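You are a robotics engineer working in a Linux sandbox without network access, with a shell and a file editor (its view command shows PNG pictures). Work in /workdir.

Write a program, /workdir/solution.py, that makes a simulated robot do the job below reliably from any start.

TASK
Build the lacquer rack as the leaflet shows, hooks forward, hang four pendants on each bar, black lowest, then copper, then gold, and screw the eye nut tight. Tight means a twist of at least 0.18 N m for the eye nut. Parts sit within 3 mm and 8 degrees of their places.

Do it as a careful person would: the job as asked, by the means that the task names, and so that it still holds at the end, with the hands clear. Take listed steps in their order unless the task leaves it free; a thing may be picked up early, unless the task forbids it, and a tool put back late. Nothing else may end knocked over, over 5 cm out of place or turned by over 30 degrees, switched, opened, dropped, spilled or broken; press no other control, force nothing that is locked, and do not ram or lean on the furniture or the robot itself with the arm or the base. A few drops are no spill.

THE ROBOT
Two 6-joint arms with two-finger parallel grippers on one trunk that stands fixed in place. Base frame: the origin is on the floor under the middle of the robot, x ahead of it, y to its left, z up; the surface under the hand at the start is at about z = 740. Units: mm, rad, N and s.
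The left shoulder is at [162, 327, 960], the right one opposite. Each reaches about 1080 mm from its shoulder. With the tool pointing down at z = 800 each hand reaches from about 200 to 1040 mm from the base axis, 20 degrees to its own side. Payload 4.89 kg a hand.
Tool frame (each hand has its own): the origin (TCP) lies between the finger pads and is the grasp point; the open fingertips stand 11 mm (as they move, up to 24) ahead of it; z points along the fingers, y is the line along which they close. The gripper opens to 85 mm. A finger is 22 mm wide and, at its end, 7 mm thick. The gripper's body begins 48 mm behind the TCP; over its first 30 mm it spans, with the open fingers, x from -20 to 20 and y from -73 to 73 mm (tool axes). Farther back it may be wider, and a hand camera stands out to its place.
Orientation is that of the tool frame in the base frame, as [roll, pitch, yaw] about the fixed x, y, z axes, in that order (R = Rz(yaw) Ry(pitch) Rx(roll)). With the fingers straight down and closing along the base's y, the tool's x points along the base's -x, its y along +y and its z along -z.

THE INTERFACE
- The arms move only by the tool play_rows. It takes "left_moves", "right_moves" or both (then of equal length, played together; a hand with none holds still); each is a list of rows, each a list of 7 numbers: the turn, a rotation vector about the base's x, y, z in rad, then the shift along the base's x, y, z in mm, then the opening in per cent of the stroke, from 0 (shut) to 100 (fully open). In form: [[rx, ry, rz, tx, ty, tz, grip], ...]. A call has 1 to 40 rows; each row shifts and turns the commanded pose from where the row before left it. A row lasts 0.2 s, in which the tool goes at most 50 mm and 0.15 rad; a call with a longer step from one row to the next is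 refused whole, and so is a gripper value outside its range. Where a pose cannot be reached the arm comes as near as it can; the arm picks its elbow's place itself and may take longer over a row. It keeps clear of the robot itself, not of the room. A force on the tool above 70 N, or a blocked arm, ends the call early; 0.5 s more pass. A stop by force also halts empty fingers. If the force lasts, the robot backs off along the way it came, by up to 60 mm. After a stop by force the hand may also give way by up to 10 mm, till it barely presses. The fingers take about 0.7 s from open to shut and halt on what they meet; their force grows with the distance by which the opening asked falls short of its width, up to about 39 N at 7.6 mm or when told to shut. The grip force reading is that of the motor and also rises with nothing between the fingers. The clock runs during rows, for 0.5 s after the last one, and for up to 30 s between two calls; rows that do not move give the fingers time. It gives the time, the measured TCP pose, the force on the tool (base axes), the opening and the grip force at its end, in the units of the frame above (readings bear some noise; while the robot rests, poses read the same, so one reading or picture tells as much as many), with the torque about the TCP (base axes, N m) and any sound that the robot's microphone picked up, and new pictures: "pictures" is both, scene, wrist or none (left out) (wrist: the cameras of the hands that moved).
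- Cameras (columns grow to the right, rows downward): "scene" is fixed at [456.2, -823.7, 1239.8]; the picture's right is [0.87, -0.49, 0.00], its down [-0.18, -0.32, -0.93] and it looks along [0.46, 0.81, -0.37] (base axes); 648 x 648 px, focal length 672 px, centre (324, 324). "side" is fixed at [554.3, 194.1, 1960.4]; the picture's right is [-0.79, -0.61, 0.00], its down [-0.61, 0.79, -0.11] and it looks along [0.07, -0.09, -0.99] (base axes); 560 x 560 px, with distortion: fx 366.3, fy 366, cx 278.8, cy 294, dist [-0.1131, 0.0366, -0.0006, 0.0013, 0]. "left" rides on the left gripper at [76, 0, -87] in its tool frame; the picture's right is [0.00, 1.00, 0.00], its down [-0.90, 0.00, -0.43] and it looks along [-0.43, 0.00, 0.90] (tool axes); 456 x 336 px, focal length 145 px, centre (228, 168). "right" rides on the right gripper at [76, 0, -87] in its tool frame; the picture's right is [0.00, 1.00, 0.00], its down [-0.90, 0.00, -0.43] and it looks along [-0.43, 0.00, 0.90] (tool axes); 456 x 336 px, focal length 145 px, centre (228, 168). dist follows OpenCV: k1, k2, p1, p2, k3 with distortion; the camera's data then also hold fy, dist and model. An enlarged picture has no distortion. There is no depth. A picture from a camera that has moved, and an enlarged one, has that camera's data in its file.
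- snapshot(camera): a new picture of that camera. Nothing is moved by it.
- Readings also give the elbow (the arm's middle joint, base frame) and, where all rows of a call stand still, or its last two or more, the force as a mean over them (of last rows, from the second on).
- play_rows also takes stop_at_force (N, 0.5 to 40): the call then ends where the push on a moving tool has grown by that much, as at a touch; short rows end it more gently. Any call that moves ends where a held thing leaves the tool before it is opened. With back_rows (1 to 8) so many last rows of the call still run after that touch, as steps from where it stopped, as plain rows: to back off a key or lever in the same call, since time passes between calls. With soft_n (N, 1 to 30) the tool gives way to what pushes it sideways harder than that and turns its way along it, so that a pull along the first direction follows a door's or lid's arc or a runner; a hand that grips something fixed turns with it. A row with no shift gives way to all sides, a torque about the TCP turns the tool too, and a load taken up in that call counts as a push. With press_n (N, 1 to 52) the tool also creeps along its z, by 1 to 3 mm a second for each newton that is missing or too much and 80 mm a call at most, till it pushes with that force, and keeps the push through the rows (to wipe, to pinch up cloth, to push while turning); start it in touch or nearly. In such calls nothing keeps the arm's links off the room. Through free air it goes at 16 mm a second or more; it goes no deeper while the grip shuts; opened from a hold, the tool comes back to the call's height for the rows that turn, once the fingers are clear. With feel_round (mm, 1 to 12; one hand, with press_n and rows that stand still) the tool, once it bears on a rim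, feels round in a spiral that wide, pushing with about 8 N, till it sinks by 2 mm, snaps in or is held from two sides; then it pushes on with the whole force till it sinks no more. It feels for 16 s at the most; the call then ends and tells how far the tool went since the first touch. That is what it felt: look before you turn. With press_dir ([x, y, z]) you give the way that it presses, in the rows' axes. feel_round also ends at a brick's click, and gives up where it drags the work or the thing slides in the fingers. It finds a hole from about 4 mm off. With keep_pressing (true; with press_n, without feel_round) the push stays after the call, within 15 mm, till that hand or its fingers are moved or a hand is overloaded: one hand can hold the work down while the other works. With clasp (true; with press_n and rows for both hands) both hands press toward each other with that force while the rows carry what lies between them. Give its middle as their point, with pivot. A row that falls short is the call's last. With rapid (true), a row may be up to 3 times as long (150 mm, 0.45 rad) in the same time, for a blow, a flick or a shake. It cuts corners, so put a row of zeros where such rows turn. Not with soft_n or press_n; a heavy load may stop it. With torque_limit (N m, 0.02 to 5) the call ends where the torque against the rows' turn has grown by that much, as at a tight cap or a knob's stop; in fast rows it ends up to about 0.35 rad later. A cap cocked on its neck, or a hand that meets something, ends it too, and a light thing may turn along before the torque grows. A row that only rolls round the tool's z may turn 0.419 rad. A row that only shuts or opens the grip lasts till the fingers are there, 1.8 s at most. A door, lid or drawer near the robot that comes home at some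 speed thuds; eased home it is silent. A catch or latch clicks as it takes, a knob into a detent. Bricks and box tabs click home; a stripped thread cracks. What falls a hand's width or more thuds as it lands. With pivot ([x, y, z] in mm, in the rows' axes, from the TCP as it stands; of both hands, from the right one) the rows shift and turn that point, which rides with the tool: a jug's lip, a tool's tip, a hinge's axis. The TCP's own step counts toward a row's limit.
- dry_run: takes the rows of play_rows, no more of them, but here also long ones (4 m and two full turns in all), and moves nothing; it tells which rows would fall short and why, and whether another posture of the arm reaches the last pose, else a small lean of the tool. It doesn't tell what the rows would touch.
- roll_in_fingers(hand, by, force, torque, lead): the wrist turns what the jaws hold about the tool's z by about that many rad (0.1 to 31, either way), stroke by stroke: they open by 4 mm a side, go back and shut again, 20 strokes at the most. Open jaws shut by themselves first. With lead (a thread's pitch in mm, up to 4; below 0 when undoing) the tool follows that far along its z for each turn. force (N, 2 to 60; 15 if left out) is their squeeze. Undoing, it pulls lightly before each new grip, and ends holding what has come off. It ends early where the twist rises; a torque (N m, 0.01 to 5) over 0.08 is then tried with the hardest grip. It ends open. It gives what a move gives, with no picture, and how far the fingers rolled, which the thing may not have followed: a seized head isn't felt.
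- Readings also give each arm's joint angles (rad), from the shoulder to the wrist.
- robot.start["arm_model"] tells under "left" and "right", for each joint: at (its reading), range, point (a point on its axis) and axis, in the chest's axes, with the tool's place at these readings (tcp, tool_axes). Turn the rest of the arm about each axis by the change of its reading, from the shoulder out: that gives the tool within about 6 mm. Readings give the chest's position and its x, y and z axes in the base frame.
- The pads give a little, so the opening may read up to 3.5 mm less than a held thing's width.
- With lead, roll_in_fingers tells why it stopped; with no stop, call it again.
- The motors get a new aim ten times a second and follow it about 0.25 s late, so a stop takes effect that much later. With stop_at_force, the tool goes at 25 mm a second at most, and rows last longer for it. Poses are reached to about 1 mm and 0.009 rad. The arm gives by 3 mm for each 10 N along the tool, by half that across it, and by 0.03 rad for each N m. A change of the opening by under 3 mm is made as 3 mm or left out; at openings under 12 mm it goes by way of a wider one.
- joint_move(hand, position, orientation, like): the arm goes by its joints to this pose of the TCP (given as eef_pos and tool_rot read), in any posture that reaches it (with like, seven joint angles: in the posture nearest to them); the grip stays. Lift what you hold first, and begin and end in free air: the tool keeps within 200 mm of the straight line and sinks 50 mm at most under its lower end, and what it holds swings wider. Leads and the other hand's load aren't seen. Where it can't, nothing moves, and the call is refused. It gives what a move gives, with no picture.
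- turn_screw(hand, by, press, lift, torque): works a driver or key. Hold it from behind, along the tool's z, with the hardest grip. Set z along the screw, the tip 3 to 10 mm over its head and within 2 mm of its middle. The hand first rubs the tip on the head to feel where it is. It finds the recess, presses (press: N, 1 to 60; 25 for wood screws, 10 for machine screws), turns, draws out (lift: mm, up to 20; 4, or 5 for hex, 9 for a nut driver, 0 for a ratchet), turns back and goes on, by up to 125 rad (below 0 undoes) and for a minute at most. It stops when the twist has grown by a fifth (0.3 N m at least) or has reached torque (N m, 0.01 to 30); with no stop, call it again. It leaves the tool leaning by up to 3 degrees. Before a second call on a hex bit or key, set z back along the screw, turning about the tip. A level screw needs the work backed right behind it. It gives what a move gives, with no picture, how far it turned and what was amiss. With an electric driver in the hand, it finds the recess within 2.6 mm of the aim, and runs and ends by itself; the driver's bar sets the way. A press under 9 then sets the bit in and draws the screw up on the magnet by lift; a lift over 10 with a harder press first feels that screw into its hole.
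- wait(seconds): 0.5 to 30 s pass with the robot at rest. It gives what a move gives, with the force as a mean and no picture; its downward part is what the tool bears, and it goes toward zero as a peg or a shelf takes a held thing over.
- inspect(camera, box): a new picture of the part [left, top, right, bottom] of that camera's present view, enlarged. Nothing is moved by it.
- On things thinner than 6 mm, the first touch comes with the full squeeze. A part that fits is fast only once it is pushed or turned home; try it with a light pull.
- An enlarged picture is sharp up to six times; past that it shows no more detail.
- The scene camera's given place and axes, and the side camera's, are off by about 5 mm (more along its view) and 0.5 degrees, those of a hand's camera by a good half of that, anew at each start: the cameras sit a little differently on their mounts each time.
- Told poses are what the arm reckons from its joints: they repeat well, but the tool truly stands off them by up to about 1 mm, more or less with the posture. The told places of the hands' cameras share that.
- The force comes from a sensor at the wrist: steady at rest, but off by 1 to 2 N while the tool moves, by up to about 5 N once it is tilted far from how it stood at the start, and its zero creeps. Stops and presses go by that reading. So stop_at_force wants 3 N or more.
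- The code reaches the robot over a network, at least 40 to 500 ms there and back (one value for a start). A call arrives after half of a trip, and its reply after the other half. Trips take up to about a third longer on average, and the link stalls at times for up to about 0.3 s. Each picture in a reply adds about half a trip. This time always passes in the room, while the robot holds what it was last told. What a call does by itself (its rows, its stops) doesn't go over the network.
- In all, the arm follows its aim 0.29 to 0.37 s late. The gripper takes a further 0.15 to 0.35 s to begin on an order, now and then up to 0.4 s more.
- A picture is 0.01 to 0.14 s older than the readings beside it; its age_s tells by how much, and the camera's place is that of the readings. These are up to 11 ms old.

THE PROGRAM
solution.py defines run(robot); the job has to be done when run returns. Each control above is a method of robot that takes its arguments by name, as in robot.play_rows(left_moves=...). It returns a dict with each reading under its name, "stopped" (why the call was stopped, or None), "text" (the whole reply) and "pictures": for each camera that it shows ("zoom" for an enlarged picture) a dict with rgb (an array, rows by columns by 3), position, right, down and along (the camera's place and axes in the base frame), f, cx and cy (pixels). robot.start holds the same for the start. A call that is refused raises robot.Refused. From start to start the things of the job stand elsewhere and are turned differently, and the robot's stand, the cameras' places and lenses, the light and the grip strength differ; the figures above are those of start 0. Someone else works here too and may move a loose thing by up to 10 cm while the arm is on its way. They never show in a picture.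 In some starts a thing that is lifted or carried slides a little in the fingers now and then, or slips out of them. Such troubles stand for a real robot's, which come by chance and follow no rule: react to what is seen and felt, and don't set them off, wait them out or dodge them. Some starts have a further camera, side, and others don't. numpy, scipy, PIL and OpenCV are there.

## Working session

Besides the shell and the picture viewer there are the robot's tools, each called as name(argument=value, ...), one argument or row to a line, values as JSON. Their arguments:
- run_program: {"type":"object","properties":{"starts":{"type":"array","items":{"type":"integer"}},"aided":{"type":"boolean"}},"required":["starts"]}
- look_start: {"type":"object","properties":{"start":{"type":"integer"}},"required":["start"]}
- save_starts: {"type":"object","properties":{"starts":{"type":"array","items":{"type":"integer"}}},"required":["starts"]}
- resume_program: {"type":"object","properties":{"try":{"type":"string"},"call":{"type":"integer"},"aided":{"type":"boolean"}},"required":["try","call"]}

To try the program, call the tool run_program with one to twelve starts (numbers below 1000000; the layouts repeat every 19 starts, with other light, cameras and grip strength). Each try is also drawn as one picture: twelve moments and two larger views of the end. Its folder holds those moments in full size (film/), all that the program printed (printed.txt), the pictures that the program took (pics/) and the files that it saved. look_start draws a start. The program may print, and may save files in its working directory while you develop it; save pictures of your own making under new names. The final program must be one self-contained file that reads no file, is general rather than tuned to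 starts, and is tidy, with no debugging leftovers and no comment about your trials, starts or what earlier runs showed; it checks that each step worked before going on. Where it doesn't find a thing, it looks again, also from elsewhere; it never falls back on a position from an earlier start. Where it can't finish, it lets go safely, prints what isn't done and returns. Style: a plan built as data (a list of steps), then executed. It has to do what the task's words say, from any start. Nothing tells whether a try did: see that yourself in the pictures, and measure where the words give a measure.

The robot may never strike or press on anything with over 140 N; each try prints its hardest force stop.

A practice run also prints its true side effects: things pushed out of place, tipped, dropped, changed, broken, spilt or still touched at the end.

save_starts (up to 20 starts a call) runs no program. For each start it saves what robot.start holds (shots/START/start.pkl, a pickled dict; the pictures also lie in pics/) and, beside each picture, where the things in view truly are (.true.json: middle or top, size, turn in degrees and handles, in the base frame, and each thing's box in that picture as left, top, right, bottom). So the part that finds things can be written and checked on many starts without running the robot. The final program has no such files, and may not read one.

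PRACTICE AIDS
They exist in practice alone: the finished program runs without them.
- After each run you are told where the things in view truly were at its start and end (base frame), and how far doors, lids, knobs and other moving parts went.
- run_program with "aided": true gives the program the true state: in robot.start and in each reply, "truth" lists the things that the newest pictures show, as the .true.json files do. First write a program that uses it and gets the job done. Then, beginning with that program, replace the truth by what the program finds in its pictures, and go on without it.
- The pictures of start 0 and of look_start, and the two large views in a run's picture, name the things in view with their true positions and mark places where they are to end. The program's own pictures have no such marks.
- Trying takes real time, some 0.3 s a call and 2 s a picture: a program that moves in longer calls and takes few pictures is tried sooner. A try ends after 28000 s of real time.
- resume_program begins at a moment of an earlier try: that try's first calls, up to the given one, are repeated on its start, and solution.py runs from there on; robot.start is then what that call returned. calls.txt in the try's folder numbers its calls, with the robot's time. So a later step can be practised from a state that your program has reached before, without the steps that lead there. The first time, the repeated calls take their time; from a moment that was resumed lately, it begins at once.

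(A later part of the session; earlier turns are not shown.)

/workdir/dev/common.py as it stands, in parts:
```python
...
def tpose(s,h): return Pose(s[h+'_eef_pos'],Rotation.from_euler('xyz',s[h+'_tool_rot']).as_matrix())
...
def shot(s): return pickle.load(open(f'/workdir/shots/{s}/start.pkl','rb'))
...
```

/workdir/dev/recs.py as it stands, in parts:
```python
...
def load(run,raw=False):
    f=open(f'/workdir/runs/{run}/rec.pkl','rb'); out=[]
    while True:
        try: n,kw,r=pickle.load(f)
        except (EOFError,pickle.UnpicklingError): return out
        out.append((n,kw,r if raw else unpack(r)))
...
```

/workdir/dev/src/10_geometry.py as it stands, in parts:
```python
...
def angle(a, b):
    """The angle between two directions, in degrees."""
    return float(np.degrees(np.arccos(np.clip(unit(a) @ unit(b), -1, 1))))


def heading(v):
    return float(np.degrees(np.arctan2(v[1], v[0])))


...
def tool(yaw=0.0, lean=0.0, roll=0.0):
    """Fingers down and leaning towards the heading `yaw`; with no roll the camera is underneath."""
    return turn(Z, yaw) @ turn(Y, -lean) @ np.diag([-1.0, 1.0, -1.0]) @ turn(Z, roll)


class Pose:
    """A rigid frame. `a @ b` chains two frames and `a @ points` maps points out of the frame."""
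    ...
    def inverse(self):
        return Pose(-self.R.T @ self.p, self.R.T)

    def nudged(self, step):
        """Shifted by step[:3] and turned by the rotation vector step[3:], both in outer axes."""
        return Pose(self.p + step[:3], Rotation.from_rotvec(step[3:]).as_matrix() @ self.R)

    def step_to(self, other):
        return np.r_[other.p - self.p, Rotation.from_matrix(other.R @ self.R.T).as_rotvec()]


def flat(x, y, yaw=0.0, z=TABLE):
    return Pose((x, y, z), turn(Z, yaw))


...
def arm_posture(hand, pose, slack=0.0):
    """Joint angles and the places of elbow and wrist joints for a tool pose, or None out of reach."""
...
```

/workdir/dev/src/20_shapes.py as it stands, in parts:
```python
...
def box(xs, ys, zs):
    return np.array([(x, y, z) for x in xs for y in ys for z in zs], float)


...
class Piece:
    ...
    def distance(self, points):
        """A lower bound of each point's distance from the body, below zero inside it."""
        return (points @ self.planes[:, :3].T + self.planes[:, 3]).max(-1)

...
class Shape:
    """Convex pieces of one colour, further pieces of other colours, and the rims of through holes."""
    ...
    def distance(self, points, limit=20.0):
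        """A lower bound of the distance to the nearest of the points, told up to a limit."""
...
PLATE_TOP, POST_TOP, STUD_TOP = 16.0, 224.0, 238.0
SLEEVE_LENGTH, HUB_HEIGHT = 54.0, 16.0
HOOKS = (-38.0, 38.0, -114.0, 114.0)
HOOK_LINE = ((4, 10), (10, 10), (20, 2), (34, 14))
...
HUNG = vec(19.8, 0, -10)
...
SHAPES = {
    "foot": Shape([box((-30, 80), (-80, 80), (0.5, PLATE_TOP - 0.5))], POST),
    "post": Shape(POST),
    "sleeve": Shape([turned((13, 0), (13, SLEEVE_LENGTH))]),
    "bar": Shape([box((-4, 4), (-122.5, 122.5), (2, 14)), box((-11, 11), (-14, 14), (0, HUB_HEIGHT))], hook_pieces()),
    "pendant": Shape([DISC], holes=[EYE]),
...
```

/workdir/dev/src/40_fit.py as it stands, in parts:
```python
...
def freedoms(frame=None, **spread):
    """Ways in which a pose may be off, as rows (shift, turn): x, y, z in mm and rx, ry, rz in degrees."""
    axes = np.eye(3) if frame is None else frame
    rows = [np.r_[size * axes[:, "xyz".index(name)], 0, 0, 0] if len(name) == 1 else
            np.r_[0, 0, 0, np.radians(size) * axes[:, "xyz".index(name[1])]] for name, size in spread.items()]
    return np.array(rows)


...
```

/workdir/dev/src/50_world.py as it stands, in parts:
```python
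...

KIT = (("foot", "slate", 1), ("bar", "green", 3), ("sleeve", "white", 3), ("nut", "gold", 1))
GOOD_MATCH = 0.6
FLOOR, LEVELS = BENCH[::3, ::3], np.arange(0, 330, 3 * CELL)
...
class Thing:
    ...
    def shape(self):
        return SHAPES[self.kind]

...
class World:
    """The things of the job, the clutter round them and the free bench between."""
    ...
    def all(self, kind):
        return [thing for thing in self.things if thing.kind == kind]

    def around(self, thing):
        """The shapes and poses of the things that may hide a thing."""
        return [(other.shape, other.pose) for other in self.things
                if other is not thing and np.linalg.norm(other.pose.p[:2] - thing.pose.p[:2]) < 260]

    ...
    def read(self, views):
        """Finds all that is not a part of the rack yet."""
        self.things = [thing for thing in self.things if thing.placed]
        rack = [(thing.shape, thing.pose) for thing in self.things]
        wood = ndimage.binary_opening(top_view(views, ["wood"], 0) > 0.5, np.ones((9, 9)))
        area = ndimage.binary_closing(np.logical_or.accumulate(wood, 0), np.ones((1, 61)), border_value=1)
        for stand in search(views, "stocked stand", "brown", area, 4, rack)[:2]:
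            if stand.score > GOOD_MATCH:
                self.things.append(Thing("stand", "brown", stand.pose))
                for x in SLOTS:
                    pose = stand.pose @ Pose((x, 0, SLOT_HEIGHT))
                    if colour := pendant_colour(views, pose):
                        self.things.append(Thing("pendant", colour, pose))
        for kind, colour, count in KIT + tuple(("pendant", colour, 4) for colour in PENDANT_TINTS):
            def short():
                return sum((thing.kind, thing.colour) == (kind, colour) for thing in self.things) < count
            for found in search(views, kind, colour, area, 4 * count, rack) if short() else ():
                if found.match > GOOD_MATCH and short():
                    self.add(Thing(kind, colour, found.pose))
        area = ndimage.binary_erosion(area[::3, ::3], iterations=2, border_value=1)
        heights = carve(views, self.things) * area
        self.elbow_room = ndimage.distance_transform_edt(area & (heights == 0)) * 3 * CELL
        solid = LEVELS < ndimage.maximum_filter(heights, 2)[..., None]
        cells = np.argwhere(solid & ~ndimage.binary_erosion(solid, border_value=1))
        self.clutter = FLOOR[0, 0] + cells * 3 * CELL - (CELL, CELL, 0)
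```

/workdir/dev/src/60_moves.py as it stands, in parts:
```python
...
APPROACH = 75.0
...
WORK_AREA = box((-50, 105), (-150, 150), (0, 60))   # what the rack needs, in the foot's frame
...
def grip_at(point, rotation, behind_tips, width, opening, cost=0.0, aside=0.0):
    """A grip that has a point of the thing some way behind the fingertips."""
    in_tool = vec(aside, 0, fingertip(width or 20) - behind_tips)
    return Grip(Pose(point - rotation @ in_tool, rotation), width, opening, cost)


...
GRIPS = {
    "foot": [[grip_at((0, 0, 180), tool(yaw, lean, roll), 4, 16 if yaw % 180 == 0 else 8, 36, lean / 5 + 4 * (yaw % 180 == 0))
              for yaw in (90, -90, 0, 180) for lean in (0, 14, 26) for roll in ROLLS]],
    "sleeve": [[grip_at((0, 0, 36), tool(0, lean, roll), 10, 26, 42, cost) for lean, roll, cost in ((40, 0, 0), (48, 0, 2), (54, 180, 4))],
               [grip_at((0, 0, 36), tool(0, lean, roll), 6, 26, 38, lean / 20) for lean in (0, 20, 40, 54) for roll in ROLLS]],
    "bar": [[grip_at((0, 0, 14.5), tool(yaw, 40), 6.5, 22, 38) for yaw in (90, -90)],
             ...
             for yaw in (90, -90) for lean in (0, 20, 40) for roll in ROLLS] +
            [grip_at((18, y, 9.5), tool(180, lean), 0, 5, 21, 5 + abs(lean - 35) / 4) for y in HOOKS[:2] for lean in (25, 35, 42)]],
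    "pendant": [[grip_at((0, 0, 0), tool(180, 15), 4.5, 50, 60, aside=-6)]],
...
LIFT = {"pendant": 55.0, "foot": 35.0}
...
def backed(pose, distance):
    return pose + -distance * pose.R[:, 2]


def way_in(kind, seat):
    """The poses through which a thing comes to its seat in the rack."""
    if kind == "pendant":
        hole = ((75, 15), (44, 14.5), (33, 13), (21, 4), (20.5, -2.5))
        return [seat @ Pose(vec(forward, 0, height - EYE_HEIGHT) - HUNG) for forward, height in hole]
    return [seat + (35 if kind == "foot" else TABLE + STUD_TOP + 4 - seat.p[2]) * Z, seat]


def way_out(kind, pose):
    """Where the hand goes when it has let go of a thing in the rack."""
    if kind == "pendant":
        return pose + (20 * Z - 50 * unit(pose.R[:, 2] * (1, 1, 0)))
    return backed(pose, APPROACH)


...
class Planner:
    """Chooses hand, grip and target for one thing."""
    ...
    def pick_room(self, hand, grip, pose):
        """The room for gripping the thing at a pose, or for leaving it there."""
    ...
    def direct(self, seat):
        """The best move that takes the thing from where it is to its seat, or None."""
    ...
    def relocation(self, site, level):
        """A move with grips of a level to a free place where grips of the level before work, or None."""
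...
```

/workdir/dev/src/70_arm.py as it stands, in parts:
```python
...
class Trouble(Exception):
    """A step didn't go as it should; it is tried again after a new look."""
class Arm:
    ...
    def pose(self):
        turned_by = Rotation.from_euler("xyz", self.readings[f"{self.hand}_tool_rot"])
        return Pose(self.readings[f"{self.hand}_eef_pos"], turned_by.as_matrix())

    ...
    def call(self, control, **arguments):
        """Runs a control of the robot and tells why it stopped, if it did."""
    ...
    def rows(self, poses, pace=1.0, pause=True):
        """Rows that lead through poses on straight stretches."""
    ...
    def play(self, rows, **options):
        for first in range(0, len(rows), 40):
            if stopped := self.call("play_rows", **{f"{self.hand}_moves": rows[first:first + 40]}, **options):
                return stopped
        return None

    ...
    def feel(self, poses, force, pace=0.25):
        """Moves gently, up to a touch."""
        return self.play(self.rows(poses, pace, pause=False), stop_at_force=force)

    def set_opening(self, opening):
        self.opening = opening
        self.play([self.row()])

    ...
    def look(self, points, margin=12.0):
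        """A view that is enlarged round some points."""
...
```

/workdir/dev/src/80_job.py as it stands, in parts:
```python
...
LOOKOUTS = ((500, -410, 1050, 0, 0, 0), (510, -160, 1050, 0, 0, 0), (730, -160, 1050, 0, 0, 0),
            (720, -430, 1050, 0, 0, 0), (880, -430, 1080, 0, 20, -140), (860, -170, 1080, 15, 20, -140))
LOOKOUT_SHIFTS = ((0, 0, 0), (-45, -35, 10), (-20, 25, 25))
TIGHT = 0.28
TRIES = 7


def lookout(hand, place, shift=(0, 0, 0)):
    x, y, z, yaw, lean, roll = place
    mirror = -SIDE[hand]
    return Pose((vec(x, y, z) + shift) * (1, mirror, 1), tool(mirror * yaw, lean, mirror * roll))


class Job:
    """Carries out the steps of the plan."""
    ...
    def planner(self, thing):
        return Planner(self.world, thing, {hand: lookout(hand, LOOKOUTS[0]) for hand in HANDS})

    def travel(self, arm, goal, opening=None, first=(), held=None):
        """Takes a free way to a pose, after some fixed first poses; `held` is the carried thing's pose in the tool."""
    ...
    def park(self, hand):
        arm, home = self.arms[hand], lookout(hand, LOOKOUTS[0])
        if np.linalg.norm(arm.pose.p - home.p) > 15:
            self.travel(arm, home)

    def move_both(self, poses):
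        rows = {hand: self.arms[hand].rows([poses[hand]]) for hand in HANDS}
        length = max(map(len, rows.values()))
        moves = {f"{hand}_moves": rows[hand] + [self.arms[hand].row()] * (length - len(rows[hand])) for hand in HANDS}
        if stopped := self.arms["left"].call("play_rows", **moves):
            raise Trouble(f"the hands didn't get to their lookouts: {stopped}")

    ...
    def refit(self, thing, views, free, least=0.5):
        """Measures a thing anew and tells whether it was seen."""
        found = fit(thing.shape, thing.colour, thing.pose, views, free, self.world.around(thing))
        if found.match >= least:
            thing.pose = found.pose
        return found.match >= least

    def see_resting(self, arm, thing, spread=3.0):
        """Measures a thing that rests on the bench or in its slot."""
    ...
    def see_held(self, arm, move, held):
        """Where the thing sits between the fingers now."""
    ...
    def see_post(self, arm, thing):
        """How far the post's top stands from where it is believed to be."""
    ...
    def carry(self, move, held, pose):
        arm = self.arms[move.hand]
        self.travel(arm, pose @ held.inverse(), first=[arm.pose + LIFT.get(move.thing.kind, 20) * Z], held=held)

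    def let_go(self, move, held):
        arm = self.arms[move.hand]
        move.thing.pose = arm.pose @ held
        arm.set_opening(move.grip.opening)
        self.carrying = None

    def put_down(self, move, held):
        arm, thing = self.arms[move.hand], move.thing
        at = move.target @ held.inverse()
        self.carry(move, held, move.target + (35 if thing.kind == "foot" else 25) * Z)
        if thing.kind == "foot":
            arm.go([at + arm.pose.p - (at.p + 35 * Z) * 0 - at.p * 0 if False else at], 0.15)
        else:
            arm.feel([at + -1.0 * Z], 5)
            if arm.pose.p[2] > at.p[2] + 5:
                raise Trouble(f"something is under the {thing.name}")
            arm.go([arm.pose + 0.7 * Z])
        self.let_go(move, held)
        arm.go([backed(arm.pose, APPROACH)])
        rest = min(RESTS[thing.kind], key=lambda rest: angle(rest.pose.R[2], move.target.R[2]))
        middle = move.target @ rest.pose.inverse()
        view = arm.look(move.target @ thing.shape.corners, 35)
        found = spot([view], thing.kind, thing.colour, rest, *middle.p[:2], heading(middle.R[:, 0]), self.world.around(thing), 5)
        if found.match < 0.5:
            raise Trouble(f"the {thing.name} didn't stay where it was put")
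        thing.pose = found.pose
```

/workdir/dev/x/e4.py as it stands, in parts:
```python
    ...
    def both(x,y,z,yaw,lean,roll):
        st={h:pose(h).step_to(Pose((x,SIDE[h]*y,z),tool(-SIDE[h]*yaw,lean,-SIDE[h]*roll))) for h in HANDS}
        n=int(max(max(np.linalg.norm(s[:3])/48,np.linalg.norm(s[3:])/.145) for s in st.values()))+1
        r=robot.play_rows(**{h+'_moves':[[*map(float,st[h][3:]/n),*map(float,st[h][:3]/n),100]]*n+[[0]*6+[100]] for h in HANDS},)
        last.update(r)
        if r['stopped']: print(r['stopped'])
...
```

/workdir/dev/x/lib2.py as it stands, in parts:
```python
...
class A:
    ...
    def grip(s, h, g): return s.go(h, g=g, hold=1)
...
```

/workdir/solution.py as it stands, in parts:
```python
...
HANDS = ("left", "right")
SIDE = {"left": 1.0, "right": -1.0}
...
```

```bash
cd /workdir; python3 - <<'EOF'
p='/workdir/dev/src/80_job.py'; s=open(p).read()
s=s[:s.index("    def put_down(self")]+'''    def put_down(self, move, held):
        arm, thing = self.arms[move.hand], move.thing
        at = move.target @ held.inverse()
        self.carry(move, held, move.target + LIFT.get(thing.kind, 20) * Z)
        if thing.kind == "foot":
            arm.go([at + -ARM_SAG * Z], 0.15)
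        else:
            arm.feel([at + -1.0 * Z], 5)
            if arm.pose.p[2] > at.p[2] + 5:
                raise Trouble(f"something is under the {thing.name}")
            arm.go([arm.pose + 0.7 * Z])
        self.let_go(move, held)
        arm.go([backed(arm.pose, APPROACH)])
        thing.pose = move.target
        if thing.kind == "nut":
            near = np.linalg.norm((BENCH - move.target.p)[..., :2], axis=-1) < 55
            view = arm.look(move.target.p[None], 60)
            found = [one for one in search([view], "nut", "gold", near, 2, self.world.around(thing)) if one.match > 0.55]
            thing.pose = found[0].pose if found else thing.pose
        elif thing.kind == "foot":
            found = self.measure_rack(8)
        else:
            found = self.see_resting(arm, thing, 4)
        if not found:
            raise Trouble(f"the {thing.name} didn't stay where it was put")

    def measure_rack(self, spread=2.0):
        """Measures the foot and its post from both sides."""
        foot, whole, close = self.foot, [], []
        for hand in sorted(HANDS, key=lambda hand: np.linalg.norm(self.arms[hand].pose.p - foot.pose.p)):
            arm, top = self.arms[hand], foot.pose @ box((-8, 8), (-8, 8), (POST_TOP - 30, STUD_TOP))
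            self.park(OTHER[hand])
            self.travel(arm, backed(Pose(top.mean(0) + 45 * Z, tool(-45 * SIDE[hand], 30)), 70), 60)
            whole.append(arm.look(foot.pose @ foot.shape.corners, 10 + 2 * spread))
            close.append(arm.look(top, 10 + 2 * spread))
        stack = [(thing.shape, thing.pose) for thing in self.world.things if thing.placed and thing is not foot]
        found = fit(foot.shape, foot.colour, foot.pose, whole, freedoms(x=spread, y=spread, rz=spread / 2), stack)
        post = fit(SHAPES["post"], "steel", found.pose, close, freedoms(x=1, y=1), stack)
        if found.match > 0.5:
            self.world.shift_rack(post.pose if post.match > 0.35 else found.pose)
        return found.match > 0.5

    # ------------------------------------------------ fitting things to the rack

    def aim(self, move, held, aside):
        """Brings a thing near the stud and measures both. Gives the tool's poses over the stud and at the seat."""
        arm = self.arms[move.hand]
        over, seat = way_in(move.thing.kind, move.target)
        self.carry(move, held, over + aside)
        held = self.see_held(arm, move, held)
        shift = self.see_post(arm, move.thing)
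        return held, (over + shift) @ held.inverse(), (seat + shift) @ held.inverse()

    def thread(self, move, held):
        """Slides a sleeve or a bar down the post."""
        arm, thing = self.arms[move.hand], move.thing
        aside = self.foot.pose.R @ (-24, 0, 6) if thing.kind == "bar" else 3 * Z
        held, over, seat = self.aim(move, held, aside)
        arm.go([over + 2 * Z], 0.4)
        for _ in range(3):
            arm.feel([over, seat + -3 * Z], 15)
            if arm.pose.p[2] < seat.p[2] + 2.5:
                break
            if arm.pose.p[2] > over.p[2] - 28:
                arm.play([arm.row()] * 5, press_n=10, feel_round=4, press_dir=[0, 0, -1])
            over, seat = arm.pose + -Z, Pose((*arm.pose.p[:2], seat.p[2]), arm.pose.R)
        else:
            raise Trouble(f"the {thing.name} doesn't slide down the post")
        self.let_go(move, held)
        thing.pose, thing.placed = move.target, True
        arm.go([way_out(thing.kind, arm.pose)])
        self.check_seated(arm, thing, freedoms(move.target.R, x=0.7, y=0.7, z=1.5, rx=0.7, rz=1))

    def hang(self, move, held):
        """Hangs a pendant on its hook."""
        arm, pendant = self.arms[move.hand], move.thing
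        bar = min((bar for bar in self.world.all("bar") if bar.placed), key=lambda bar: abs(bar.pose.p[2] - move.target.p[2]))
        hook = Pose(HUNG + min(HOOKS, key=lambda y: np.linalg.norm(bar.pose @ (y * Y) - move.target.p)) * Y)
        self.carry(move, held, way_in("pendant", move.target)[0])
        held = self.see_held(arm, move, held)
        self.refit(bar, [arm.look(bar.pose @ hook @ box((-25, 15), (-90, 90), (10, 26)))], freedoms(bar.pose.R, rx=1, rz=0.7, y=0.5))
        seat = Pose((bar.pose @ hook).p, move.target.R)
        path = [pose @ held.inverse() for pose in way_in("pendant", seat)[1:]]
        arm.feel(path, 8, 0.12)
        if np.linalg.norm(arm.pose.p - path[-1].p) > 5:
            arm.go([pose for pose in path[::-1] if pose.p[2] > arm.pose.p[2]] + [backed(path[0], 30)], 0.2)
            raise Trouble(f"the {pendant.name} doesn't go over its hook")
        self.let_go(move, held)
        pendant.pose, pendant.placed = seat, True
        arm.go([way_out("pendant", arm.pose)], 0.6)
        self.check_seated(arm, pendant, freedoms(seat.R, x=1.5, y=1.5, z=1.5, rx=2, ry=3, rz=3))

    def screw(self, move, held):
        """Sets the nut on the stud and turns it tight."""
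        arm, nut = self.arms[move.hand], move.thing
        held, over, seat = self.aim(move, held, 4 * Z - 16 * (move.target @ held.inverse()).R[:, 0])
        arm.go([over + -2 * Z], 0.3)
        arm.play([arm.row()] * 5, press_n=8, feel_round=4)
        if arm.pose.p[2] > over.p[2] - 7:
            raise Trouble("the nut doesn't find the stud")
        for _ in range(8):
            if stopped := arm.call("roll_in_fingers", hand=move.hand, by=31, lead=1, torque=TIGHT, force=20):
                break
        arm.opening = arm.gap
        height = arm.pose.p[2] - seat.p[2]
        self.let_go(move, held)
        nut.pose, nut.placed = Pose(move.target.p, nut.pose.R), True
        arm.go([backed(arm.pose, APPROACH)])
        if not stopped or "twist" not in stopped or abs(height) > 3:
            raise Trouble(f"the nut isn't tight on the top bar: {stopped}")

    def check_seated(self, arm, thing, free):
        seat = thing.pose
        if not self.refit(thing, [arm.look(seat @ thing.shape.corners)], free, 0.4) or np.linalg.norm(thing.pose.p - seat.p) > 6:
            thing.placed = False
            raise Trouble(f"the {thing.name} isn't seen in its place")

    # ------------------------------------------------ steps

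    def choose_site(self):
        """Where the rack is built: in front of the stands, facing the robot, where both hands reach its top."""
        x, y, _ = np.mean([stand.pose.p for stand in self.world.all("stand")], 0)
        sites = [flat(max(x - 230, 470) + dx, np.clip(y, -130, 130) + dy, 180) for dx in (0, 20) for dy in (0, -30, 30)]
        return max(sites, key=lambda site: min(self.world.free_round(site @ WORK_AREA).min(), 15))

    def bring_nearer(self, things):
        """Moves one of some things to a free place from which it is easier to take."""
        for level in (1, 2):
            for thing in things:
                if level < len(GRIPS[thing.kind]) and (move := self.planner(thing).relocation(self.site, level)):
                    return self.put_down(move, self.pick(move))
        raise Trouble(f"no grip on the {things[0].name} is free")

    def find(self):
        self.survey()
        if lacking := self.world.lacking():
            raise Trouble(f"not found: {', '.join(lacking)}")
        return True

    def clear_site(self):
        self.site = self.site or self.choose_site()
        area = Shape([WORK_AREA])
        in_the_way = [thing for thing in self.world.things if thing.kind not in ("foot", "stand")
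                      and area.distance(self.site.inverse() @ (thing.pose @ thing.shape.skin)) < 3]
        if in_the_way:
            self.bring_nearer(in_the_way)
        return not in_the_way

    def set_foot(self):
        if not self.clear_site():
            return False
        step = self.foot.pose.step_to(self.site)
        if np.linalg.norm(step[:3]) < 30 and abs(step[5]) < 0.1:
            self.foot.placed = True
            return True
        move = self.planner(self.foot).direct(self.site)
        if move is None:
            raise Trouble("no grip on the foot is free")
        self.put_down(move, self.pick(move))
        return False

    def fit_part(self, kind, colour, seat):
        loose = [thing for thing in self.world.all(kind) if thing.colour == colour and not thing.placed]
        if not loose:
            raise Trouble(f"no loose {kind} is in sight")
        moves = [move for thing in loose if (move := self.planner(thing).direct(self.foot.pose @ seat))]
        if not moves:
            self.bring_nearer(sorted(loose, key=lambda thing: thing.pose.p[0]))
            return False
        move = max(moves, key=lambda move: move.score)
        {"sleeve": self.thread, "bar": self.thread, "pendant": self.hang, "nut": self.screw}[kind](move, self.pick(move))
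        return True

    def withdraw(self):
        for hand in HANDS:
            self.park(hand)
        return True

    def recover(self):
        """Empties the hands and looks at everything again."""
        if self.carrying:
            arm = self.arms[self.carrying.hand]
            arm.set_opening(self.carrying.grip.opening)
            self.carrying = None
        self.withdraw()
        self.survey()


@dataclass
class Step:
    what: str
    action: object     # a method of Job; it tells whether the step is done, or has only come nearer
    arguments: tuple = ()


def make_plan():
    plan = [Step("find the parts", Job.find), Step("stand the foot facing forward", Job.set_foot)]
    height = PLATE_TOP
    for tier, colour in enumerate(("black", "copper", "gold"), 1):
        plan.append(Step(f"sleeve {tier}", Job.fit_part, ("sleeve", "white", Pose(height * Z))))
        height += SLEEVE_LENGTH
        plan.append(Step(f"bar {tier}", Job.fit_part, ("bar", "green", Pose(height * Z))))
        plan += [Step(f"{colour} pendant {number}", Job.fit_part, ("pendant", colour, Pose(HUNG + (0, y, height))))
                 for number, y in enumerate(HOOKS, 1)]
        height += HUB_HEIGHT
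    return plan + [Step("eye nut", Job.fit_part, ("nut", "gold", Pose(height * Z))), Step("hands clear", Job.withdraw)]


def carry_out(job, step):
    """Works at a step till it is done, and tells whether it is."""
    troubled = False
    for _ in range(TRIES):
        try:
            if troubled:
                job.recover()
            troubled = False
            if step.action(job, *step.arguments):
                return True
        except Trouble as trouble:
            print(f"{step.what}: {trouble}")
            troubled = True
    return False


def run(robot):
    job, plan = Job(robot), make_plan()
    for number, step in enumerate(plan):
        if not carry_out(job, step):
            print("Not done:", ", ".join(later.what for later in plan[number:]))
            return
    print("The rack is built.")
'''
s=s.replace("TIGHT = 0.28\n","TIGHT = 0.28\nARM_SAG = 5.0   # under the foot's weight\n")
open(p,'w').write(s)
p='/workdir/dev/src/20_shapes.py'; s=open(p).read()
s=s.replace("HOOKS = (-38.0, 38.0, -114.0, 114.0)","HOOKS = (-38.0, -114.0, 38.0, 114.0)")
open(p,'w').write(s)
p='/workdir/dev/src/60_moves.py'; s=open(p).read()
s=s.replace("for y in HOOKS[:2] for lean","for y in HOOKS[::2] for lean")
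open(p,'w').write(s)
p='/workdir/dev/src/50_world.py'; s=open(p).read()
s=s.replace('''KIT = (("foot", "slate", 1), ("bar", "green", 3), ("sleeve", "white", 3), ("nut", "gold", 1))
''','''KIT = (("foot", "slate", 1), ("bar", "green", 3), ("sleeve", "white", 3), ("nut", "gold", 1),
       ("pendant", "black", 4), ("pendant", "copper", 4), ("pendant", "gold", 4))
''')
s=s.replace('''        for kind, colour, count in KIT + tuple(("pendant", colour, 4) for colour in PENDANT_TINTS):
            def short():
                return sum((thing.kind, thing.colour) == (kind, colour) for thing in self.things) < count
            for found in search(views, kind, colour, area, 4 * count, rack) if short() else ():
                if found.match > GOOD_MATCH and short():
''','''        for kind, colour, count in KIT:
            for found in search(views, kind, colour, area, 4 * count, rack) if self.count(kind, colour) < count else ():
                if found.match > GOOD_MATCH and self.count(kind, colour) < count:
''')
s=s.replace('''    def around(self''','''    def count(self, kind, colour):
        return sum(thing.colour == colour for thing in self.all(kind))

    def lacking(self):
        return [f"{colour} {kind}" for kind, colour, count in KIT if self.count(kind, colour) < count]

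    def free_round(self, points):
        """How far the bench is free of clutter round each point."""
        return ndimage.map_coordinates(self.elbow_room, ((points - FLOOR[0, 0])[:, :2] / (3 * CELL)).T, order=0)

    def shift_rack(self, pose):
        """Gives the foot a new pose, and all that sits on it too."""
        foot = self.all("foot")[0]
        change = pose @ foot.pose.inverse()
        for thing in self.things:
            if thing.placed or thing is foot:
                thing.pose = change @ thing.pose

    def around(self''')
open(p,'w').write(s)
EOF
cat > dev/mock.py <<'EOF'
"""offline planner test with perfect perception: python3 dev/mock.py LAYOUT..."""
exec(open('/workdir/dev/common.py').read())
class Fake:
    class Refused(Exception): pass
    def __init__(s,n):
        s.start=shot(n); s.s=dict(s.start,pictures={},stopped=None); s.P={h:tpose(s.s,h) for h in HANDS}; s.n=0; s.job=None
    def play_rows(s,**kw):
        s.n+=1; s.s['stopped']=None
        for h in HANDS:
            P=s.P[h]; rows=kw.get(h+'_moves',[])
            assert len(rows)<=40
            for r in rows:
                assert np.linalg.norm(r[3:6])<=50 and np.linalg.norm(r[:3])<=.15,r
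                P=P.nudged(np.r_[r[3:6],r[:3]])
                if arm_posture(h,P,.1) is None: print('   NO IK',h,P.p.round(),P.R[:,2].round(2))
            if rows:
                g=rows[-1][6]*.85; s.s[h+'_finger_gap']=g if g>0 else (s.move.grip.width or 22); n=len(rows)
            if 'feel_round' in kw and rows: P=P+-9*Z
            s.P[h]=P; s.s[h+'_eef_pos']=P.p.tolist(); s.s[h+'_tool_rot']=Rotation.from_matrix(P.R).as_euler('xyz').tolist()
        s.s['time']+=1.3+.2*n*(2 if 'stop_at_force' in kw else 1); return dict(s.s)
    def roll_in_fingers(s,hand,**kw):
        s.P[hand]=s.P[hand]+-5*Z; s.s[hand+'_eef_pos']=s.P[hand].p.tolist(); s.s['time']+=200; return dict(s.s,stopped='twist')
def survey(self):
    for p in LOOKOUTS[:1]: self.move_both({h:lookout(h,p) for h in HANDS})
    if self.world.things: raise SystemExit('RESURVEY')
    T,self.world.clutter,self.world.elbow_room=pickle.load(open(f'/workdir/dev/cache/W{S}.pkl','rb'))
    self.world.things=[Thing(k,c,Pose(p,R)) for k,c,p,R in T]
Job.survey=survey
Arm.look=lambda s,*a: type('V',(),dict(camera=s.pose@s.mount))
fit=lambda shape,colour,pose,*a: Fit(pose,1,1,100)
def search(views,kind,*a):
    t=R.move.target
    return [Fit(flat(*t.p[:2],77) if t.R[2,2]>.9 else t,1)]
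_pick=Job.pick
def pick(self,move):
    R.move=move; t=move.thing; at=t.pose@move.twin@move.grip.pose; lv=[i for i,L in enumerate(GRIPS[t.kind]) if any(g is move.grip for g in L)][0]
    if VERB or t.kind!='pendant' and (lv or move.score<12): print(f"  {t.name} ({t.pose.p[0]:.0f},{t.pose.p[1]:.0f}) {move.hand[0]} L{lv} w{move.grip.width} lean{angle(at.R[:,2],-Z):.0f}>{heading(at.R[:,2]):.0f} s{move.score:.0f}"+('' if move.final else f" -> ({move.target.p[0]:.0f},{move.target.p[1]:.0f})"),end=';')
    return _pick(self,move)
Job.pick=pick
VERB='-v' in sys.argv
for S in [int(a) for a in sys.argv[1:] if a!='-v']:
    t=time.time(); R=Fake(S); print(f'{S}:',end='')
    try: run(R)
    except SystemExit as e: print(e)
    print(f'   [{R.n} calls, sim {R.s["time"]:.0f} s, cpu {time.time()-t:.0f} s]',flush=True)
EOF
export OMP_NUM_THREADS=1 OPENBLAS_NUM_THREADS=1; time python3 dev/mock.py 5 -v
```

```text
5:  bar (571,81) l L1 w22 lean0>0 s12 -> (620,60);  foot (780,30) l L0 w8 lean0>0 s19;  sleeve (699,-102) r L0 w26 lean40>-105 s16;  bar (620,60) l L0 w22 lean40>-84 s13;black pendant 1: no grip on the black pendant is free
RESURVEY
   [38 calls, sim 138 s, cpu 5 s]
real	0m5.548s
user	0m5.336s
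sys	0m0.120s
```

```bash
cd /workdir; cat > /tmp/t10.py <<'EOF'
exec(open('/workdir/dev/mock.py').read().split("VERB=")[0])
S=5; W=World(); T,W.clutter,W.elbow_room=pickle.load(open(f'/workdir/dev/cache/W{S}.pkl','rb')); W.things=[Thing(k,c,Pose(p,R)) for k,c,p,R in T]
t=W.all('pendant')[1]; P=Planner(W,t,{h:lookout(h,LOOKOUTS[0]) for h in HANDS}); g=GRIPS['pendant'][0][0]
print(t.pose.p,[(h,P.pick_room(h,g,t.pose@tw)) for h in HANDS for tw in TWINS['pendant']])
for b in (4.5,3.5,2.5):
  for lean in (15,10,6):
    for aside in (-6,-3,0):
        g=grip_at((0,0,0),tool(180,lean),b,50,60,aside=aside); print(b,lean,aside,round(max(P.pick_room(h,g,t.pose@tw) for h in HANDS for tw in TWINS['pendant']),1),end=' | ')
  print()
EOF
python3 /tmp/t10.py; cat dev/x/e3.py | head -30
```

```text
[ 690.54 -174.61  770.  ] [('left', -100.0), ('left', np.float64(1.9566740769095183)), ('right', -100.0), ('right', np.float64(1.9566740769095183))]
4.5 15 -6 2.0 | 4.5 15 -3 2.7 | 4.5 15 0 3.5 | 4.5 10 -6 3.0 | 4.5 10 -3 3.6 | 4.5 10 0 4.0 | 4.5 6 -6 4.0 | 4.5 6 -3 4.3 | 4.5 6 0 4.7 | 
3.5 15 -6 3.0 | 3.5 15 -3 3.6 | 3.5 15 0 4.5 | 3.5 10 -6 4.0 | 3.5 10 -3 4.6 | 3.5 10 0 4.9 | 3.5 6 -6 4.9 | 3.5 6 -3 5.3 | 3.5 6 0 5.6 | 
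2.5 15 -6 3.9 | 2.5 15 -3 4.6 | 2.5 15 0 5.3 | 2.5 10 -6 4.9 | 2.5 10 -3 5.5 | 2.5 10 0 5.9 | 2.5 6 -6 5.9 | 2.5 6 -3 6.3 | 2.5 6 0 6.6 | 
def run(robot):
    x=X(robot); x.r.start['pictures']={'scene':robot.snapshot(camera='scene')['pictures']['scene']}
    post=np.array([545.8,29.3,810])
    try:
        R=tool(0,15); G=np.array([-6,0,16.6])
        for h,src,hy,fr in (('right',[691,-175,770],-38,20.5),('left',[655,235,770],38,22),('right',[799,-175,770],-114,20.5),('left',[763,235,770],114,23)):
            p=np.array(src)-R@G; home=np.array([490,np.sign(hy)*230,880.])
            x.go(h,home,R,g=70); x.go(h,p+[0,0,80]); x.go(h,p+[0,0,12],R); x.go(h,p,R,hold=1); x.tell(h,'at')
            x.grip(h,0); x.tell(h,'gripped'); x.by(h,[0,0,70],step=25); x.go(h,home,R,hold=1); x.zoom(h,home+R@G,3,'held')
            H=lambda f,z: post+[-f,hy,z-8]-R@G
            x.go(h,H(75,15)); x.go(h,H(44,14.5),R,hold=1); x.zoom(h,x.pose(h)[0]+R@G,3,'before')
            x.path(h,[H(33,13),H(fr+.5,4),H(fr,-2.5)],step=5,hold=2); x.tell(h,'on'); x.zoom('scene',post+[-20,hy,-5],6,'on')
            x.grip(h,68); x.tell(h,'open'); x.by(h,[-50,0,20],step=15,hold=2); x.zoom(h,post+[-20,hy,-5],3,'hung')
            x.go(h,home+[0,np.sign(hy)*100,50],pictures='scene')
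            print([(t['name'][:5],t['centre'],t['yaw'],t['tilt'],t['size']) for t in x.truth('') if t['centre'][0]<600 and t['name'][0] in 'bh'])
        x.zoom('scene',post,3,'all')
        h='right'; x.go(h,[830,-260,880],tool(0,0),g=100,hold=1); x.zoom(h,[825,-258,750],4,'nut')
        x.go(h,[780,-260,840],tool(0,15),hold=1); x.zoom(h,[825,-258,750],4,'nut')
    finally: x.save()
```

```bash
cd /workdir && ls && ls dev dev/src && wc -l dev/src/*.py
```

```text
dev
pics
runs
shots
solution.py
start0
dev:
S.pkl
cache
calfit.py
common.py
dry.py
mock.py
montage.py
recs.py
rect.py
src
t_search.py
t_world.py
v
vc.py
vlog.py
x

dev/src:
00_head.py
10_geometry.py
20_shapes.py
30_camera.py
40_fit.py
45_survey.py
50_world.py
55_space.py
60_moves.py
70_arm.py
80_job.py
   13 dev/src/00_head.py
  110 dev/src/10_geometry.py
  162 dev/src/20_shapes.py
  160 dev/src/30_camera.py
  112 dev/src/40_fit.py
  116 dev/src/45_survey.py
  114 dev/src/50_world.py
  126 dev/src/55_space.py
  194 dev/src/60_moves.py
   94 dev/src/70_arm.py
  389 dev/src/80_job.py
 1590 total
```

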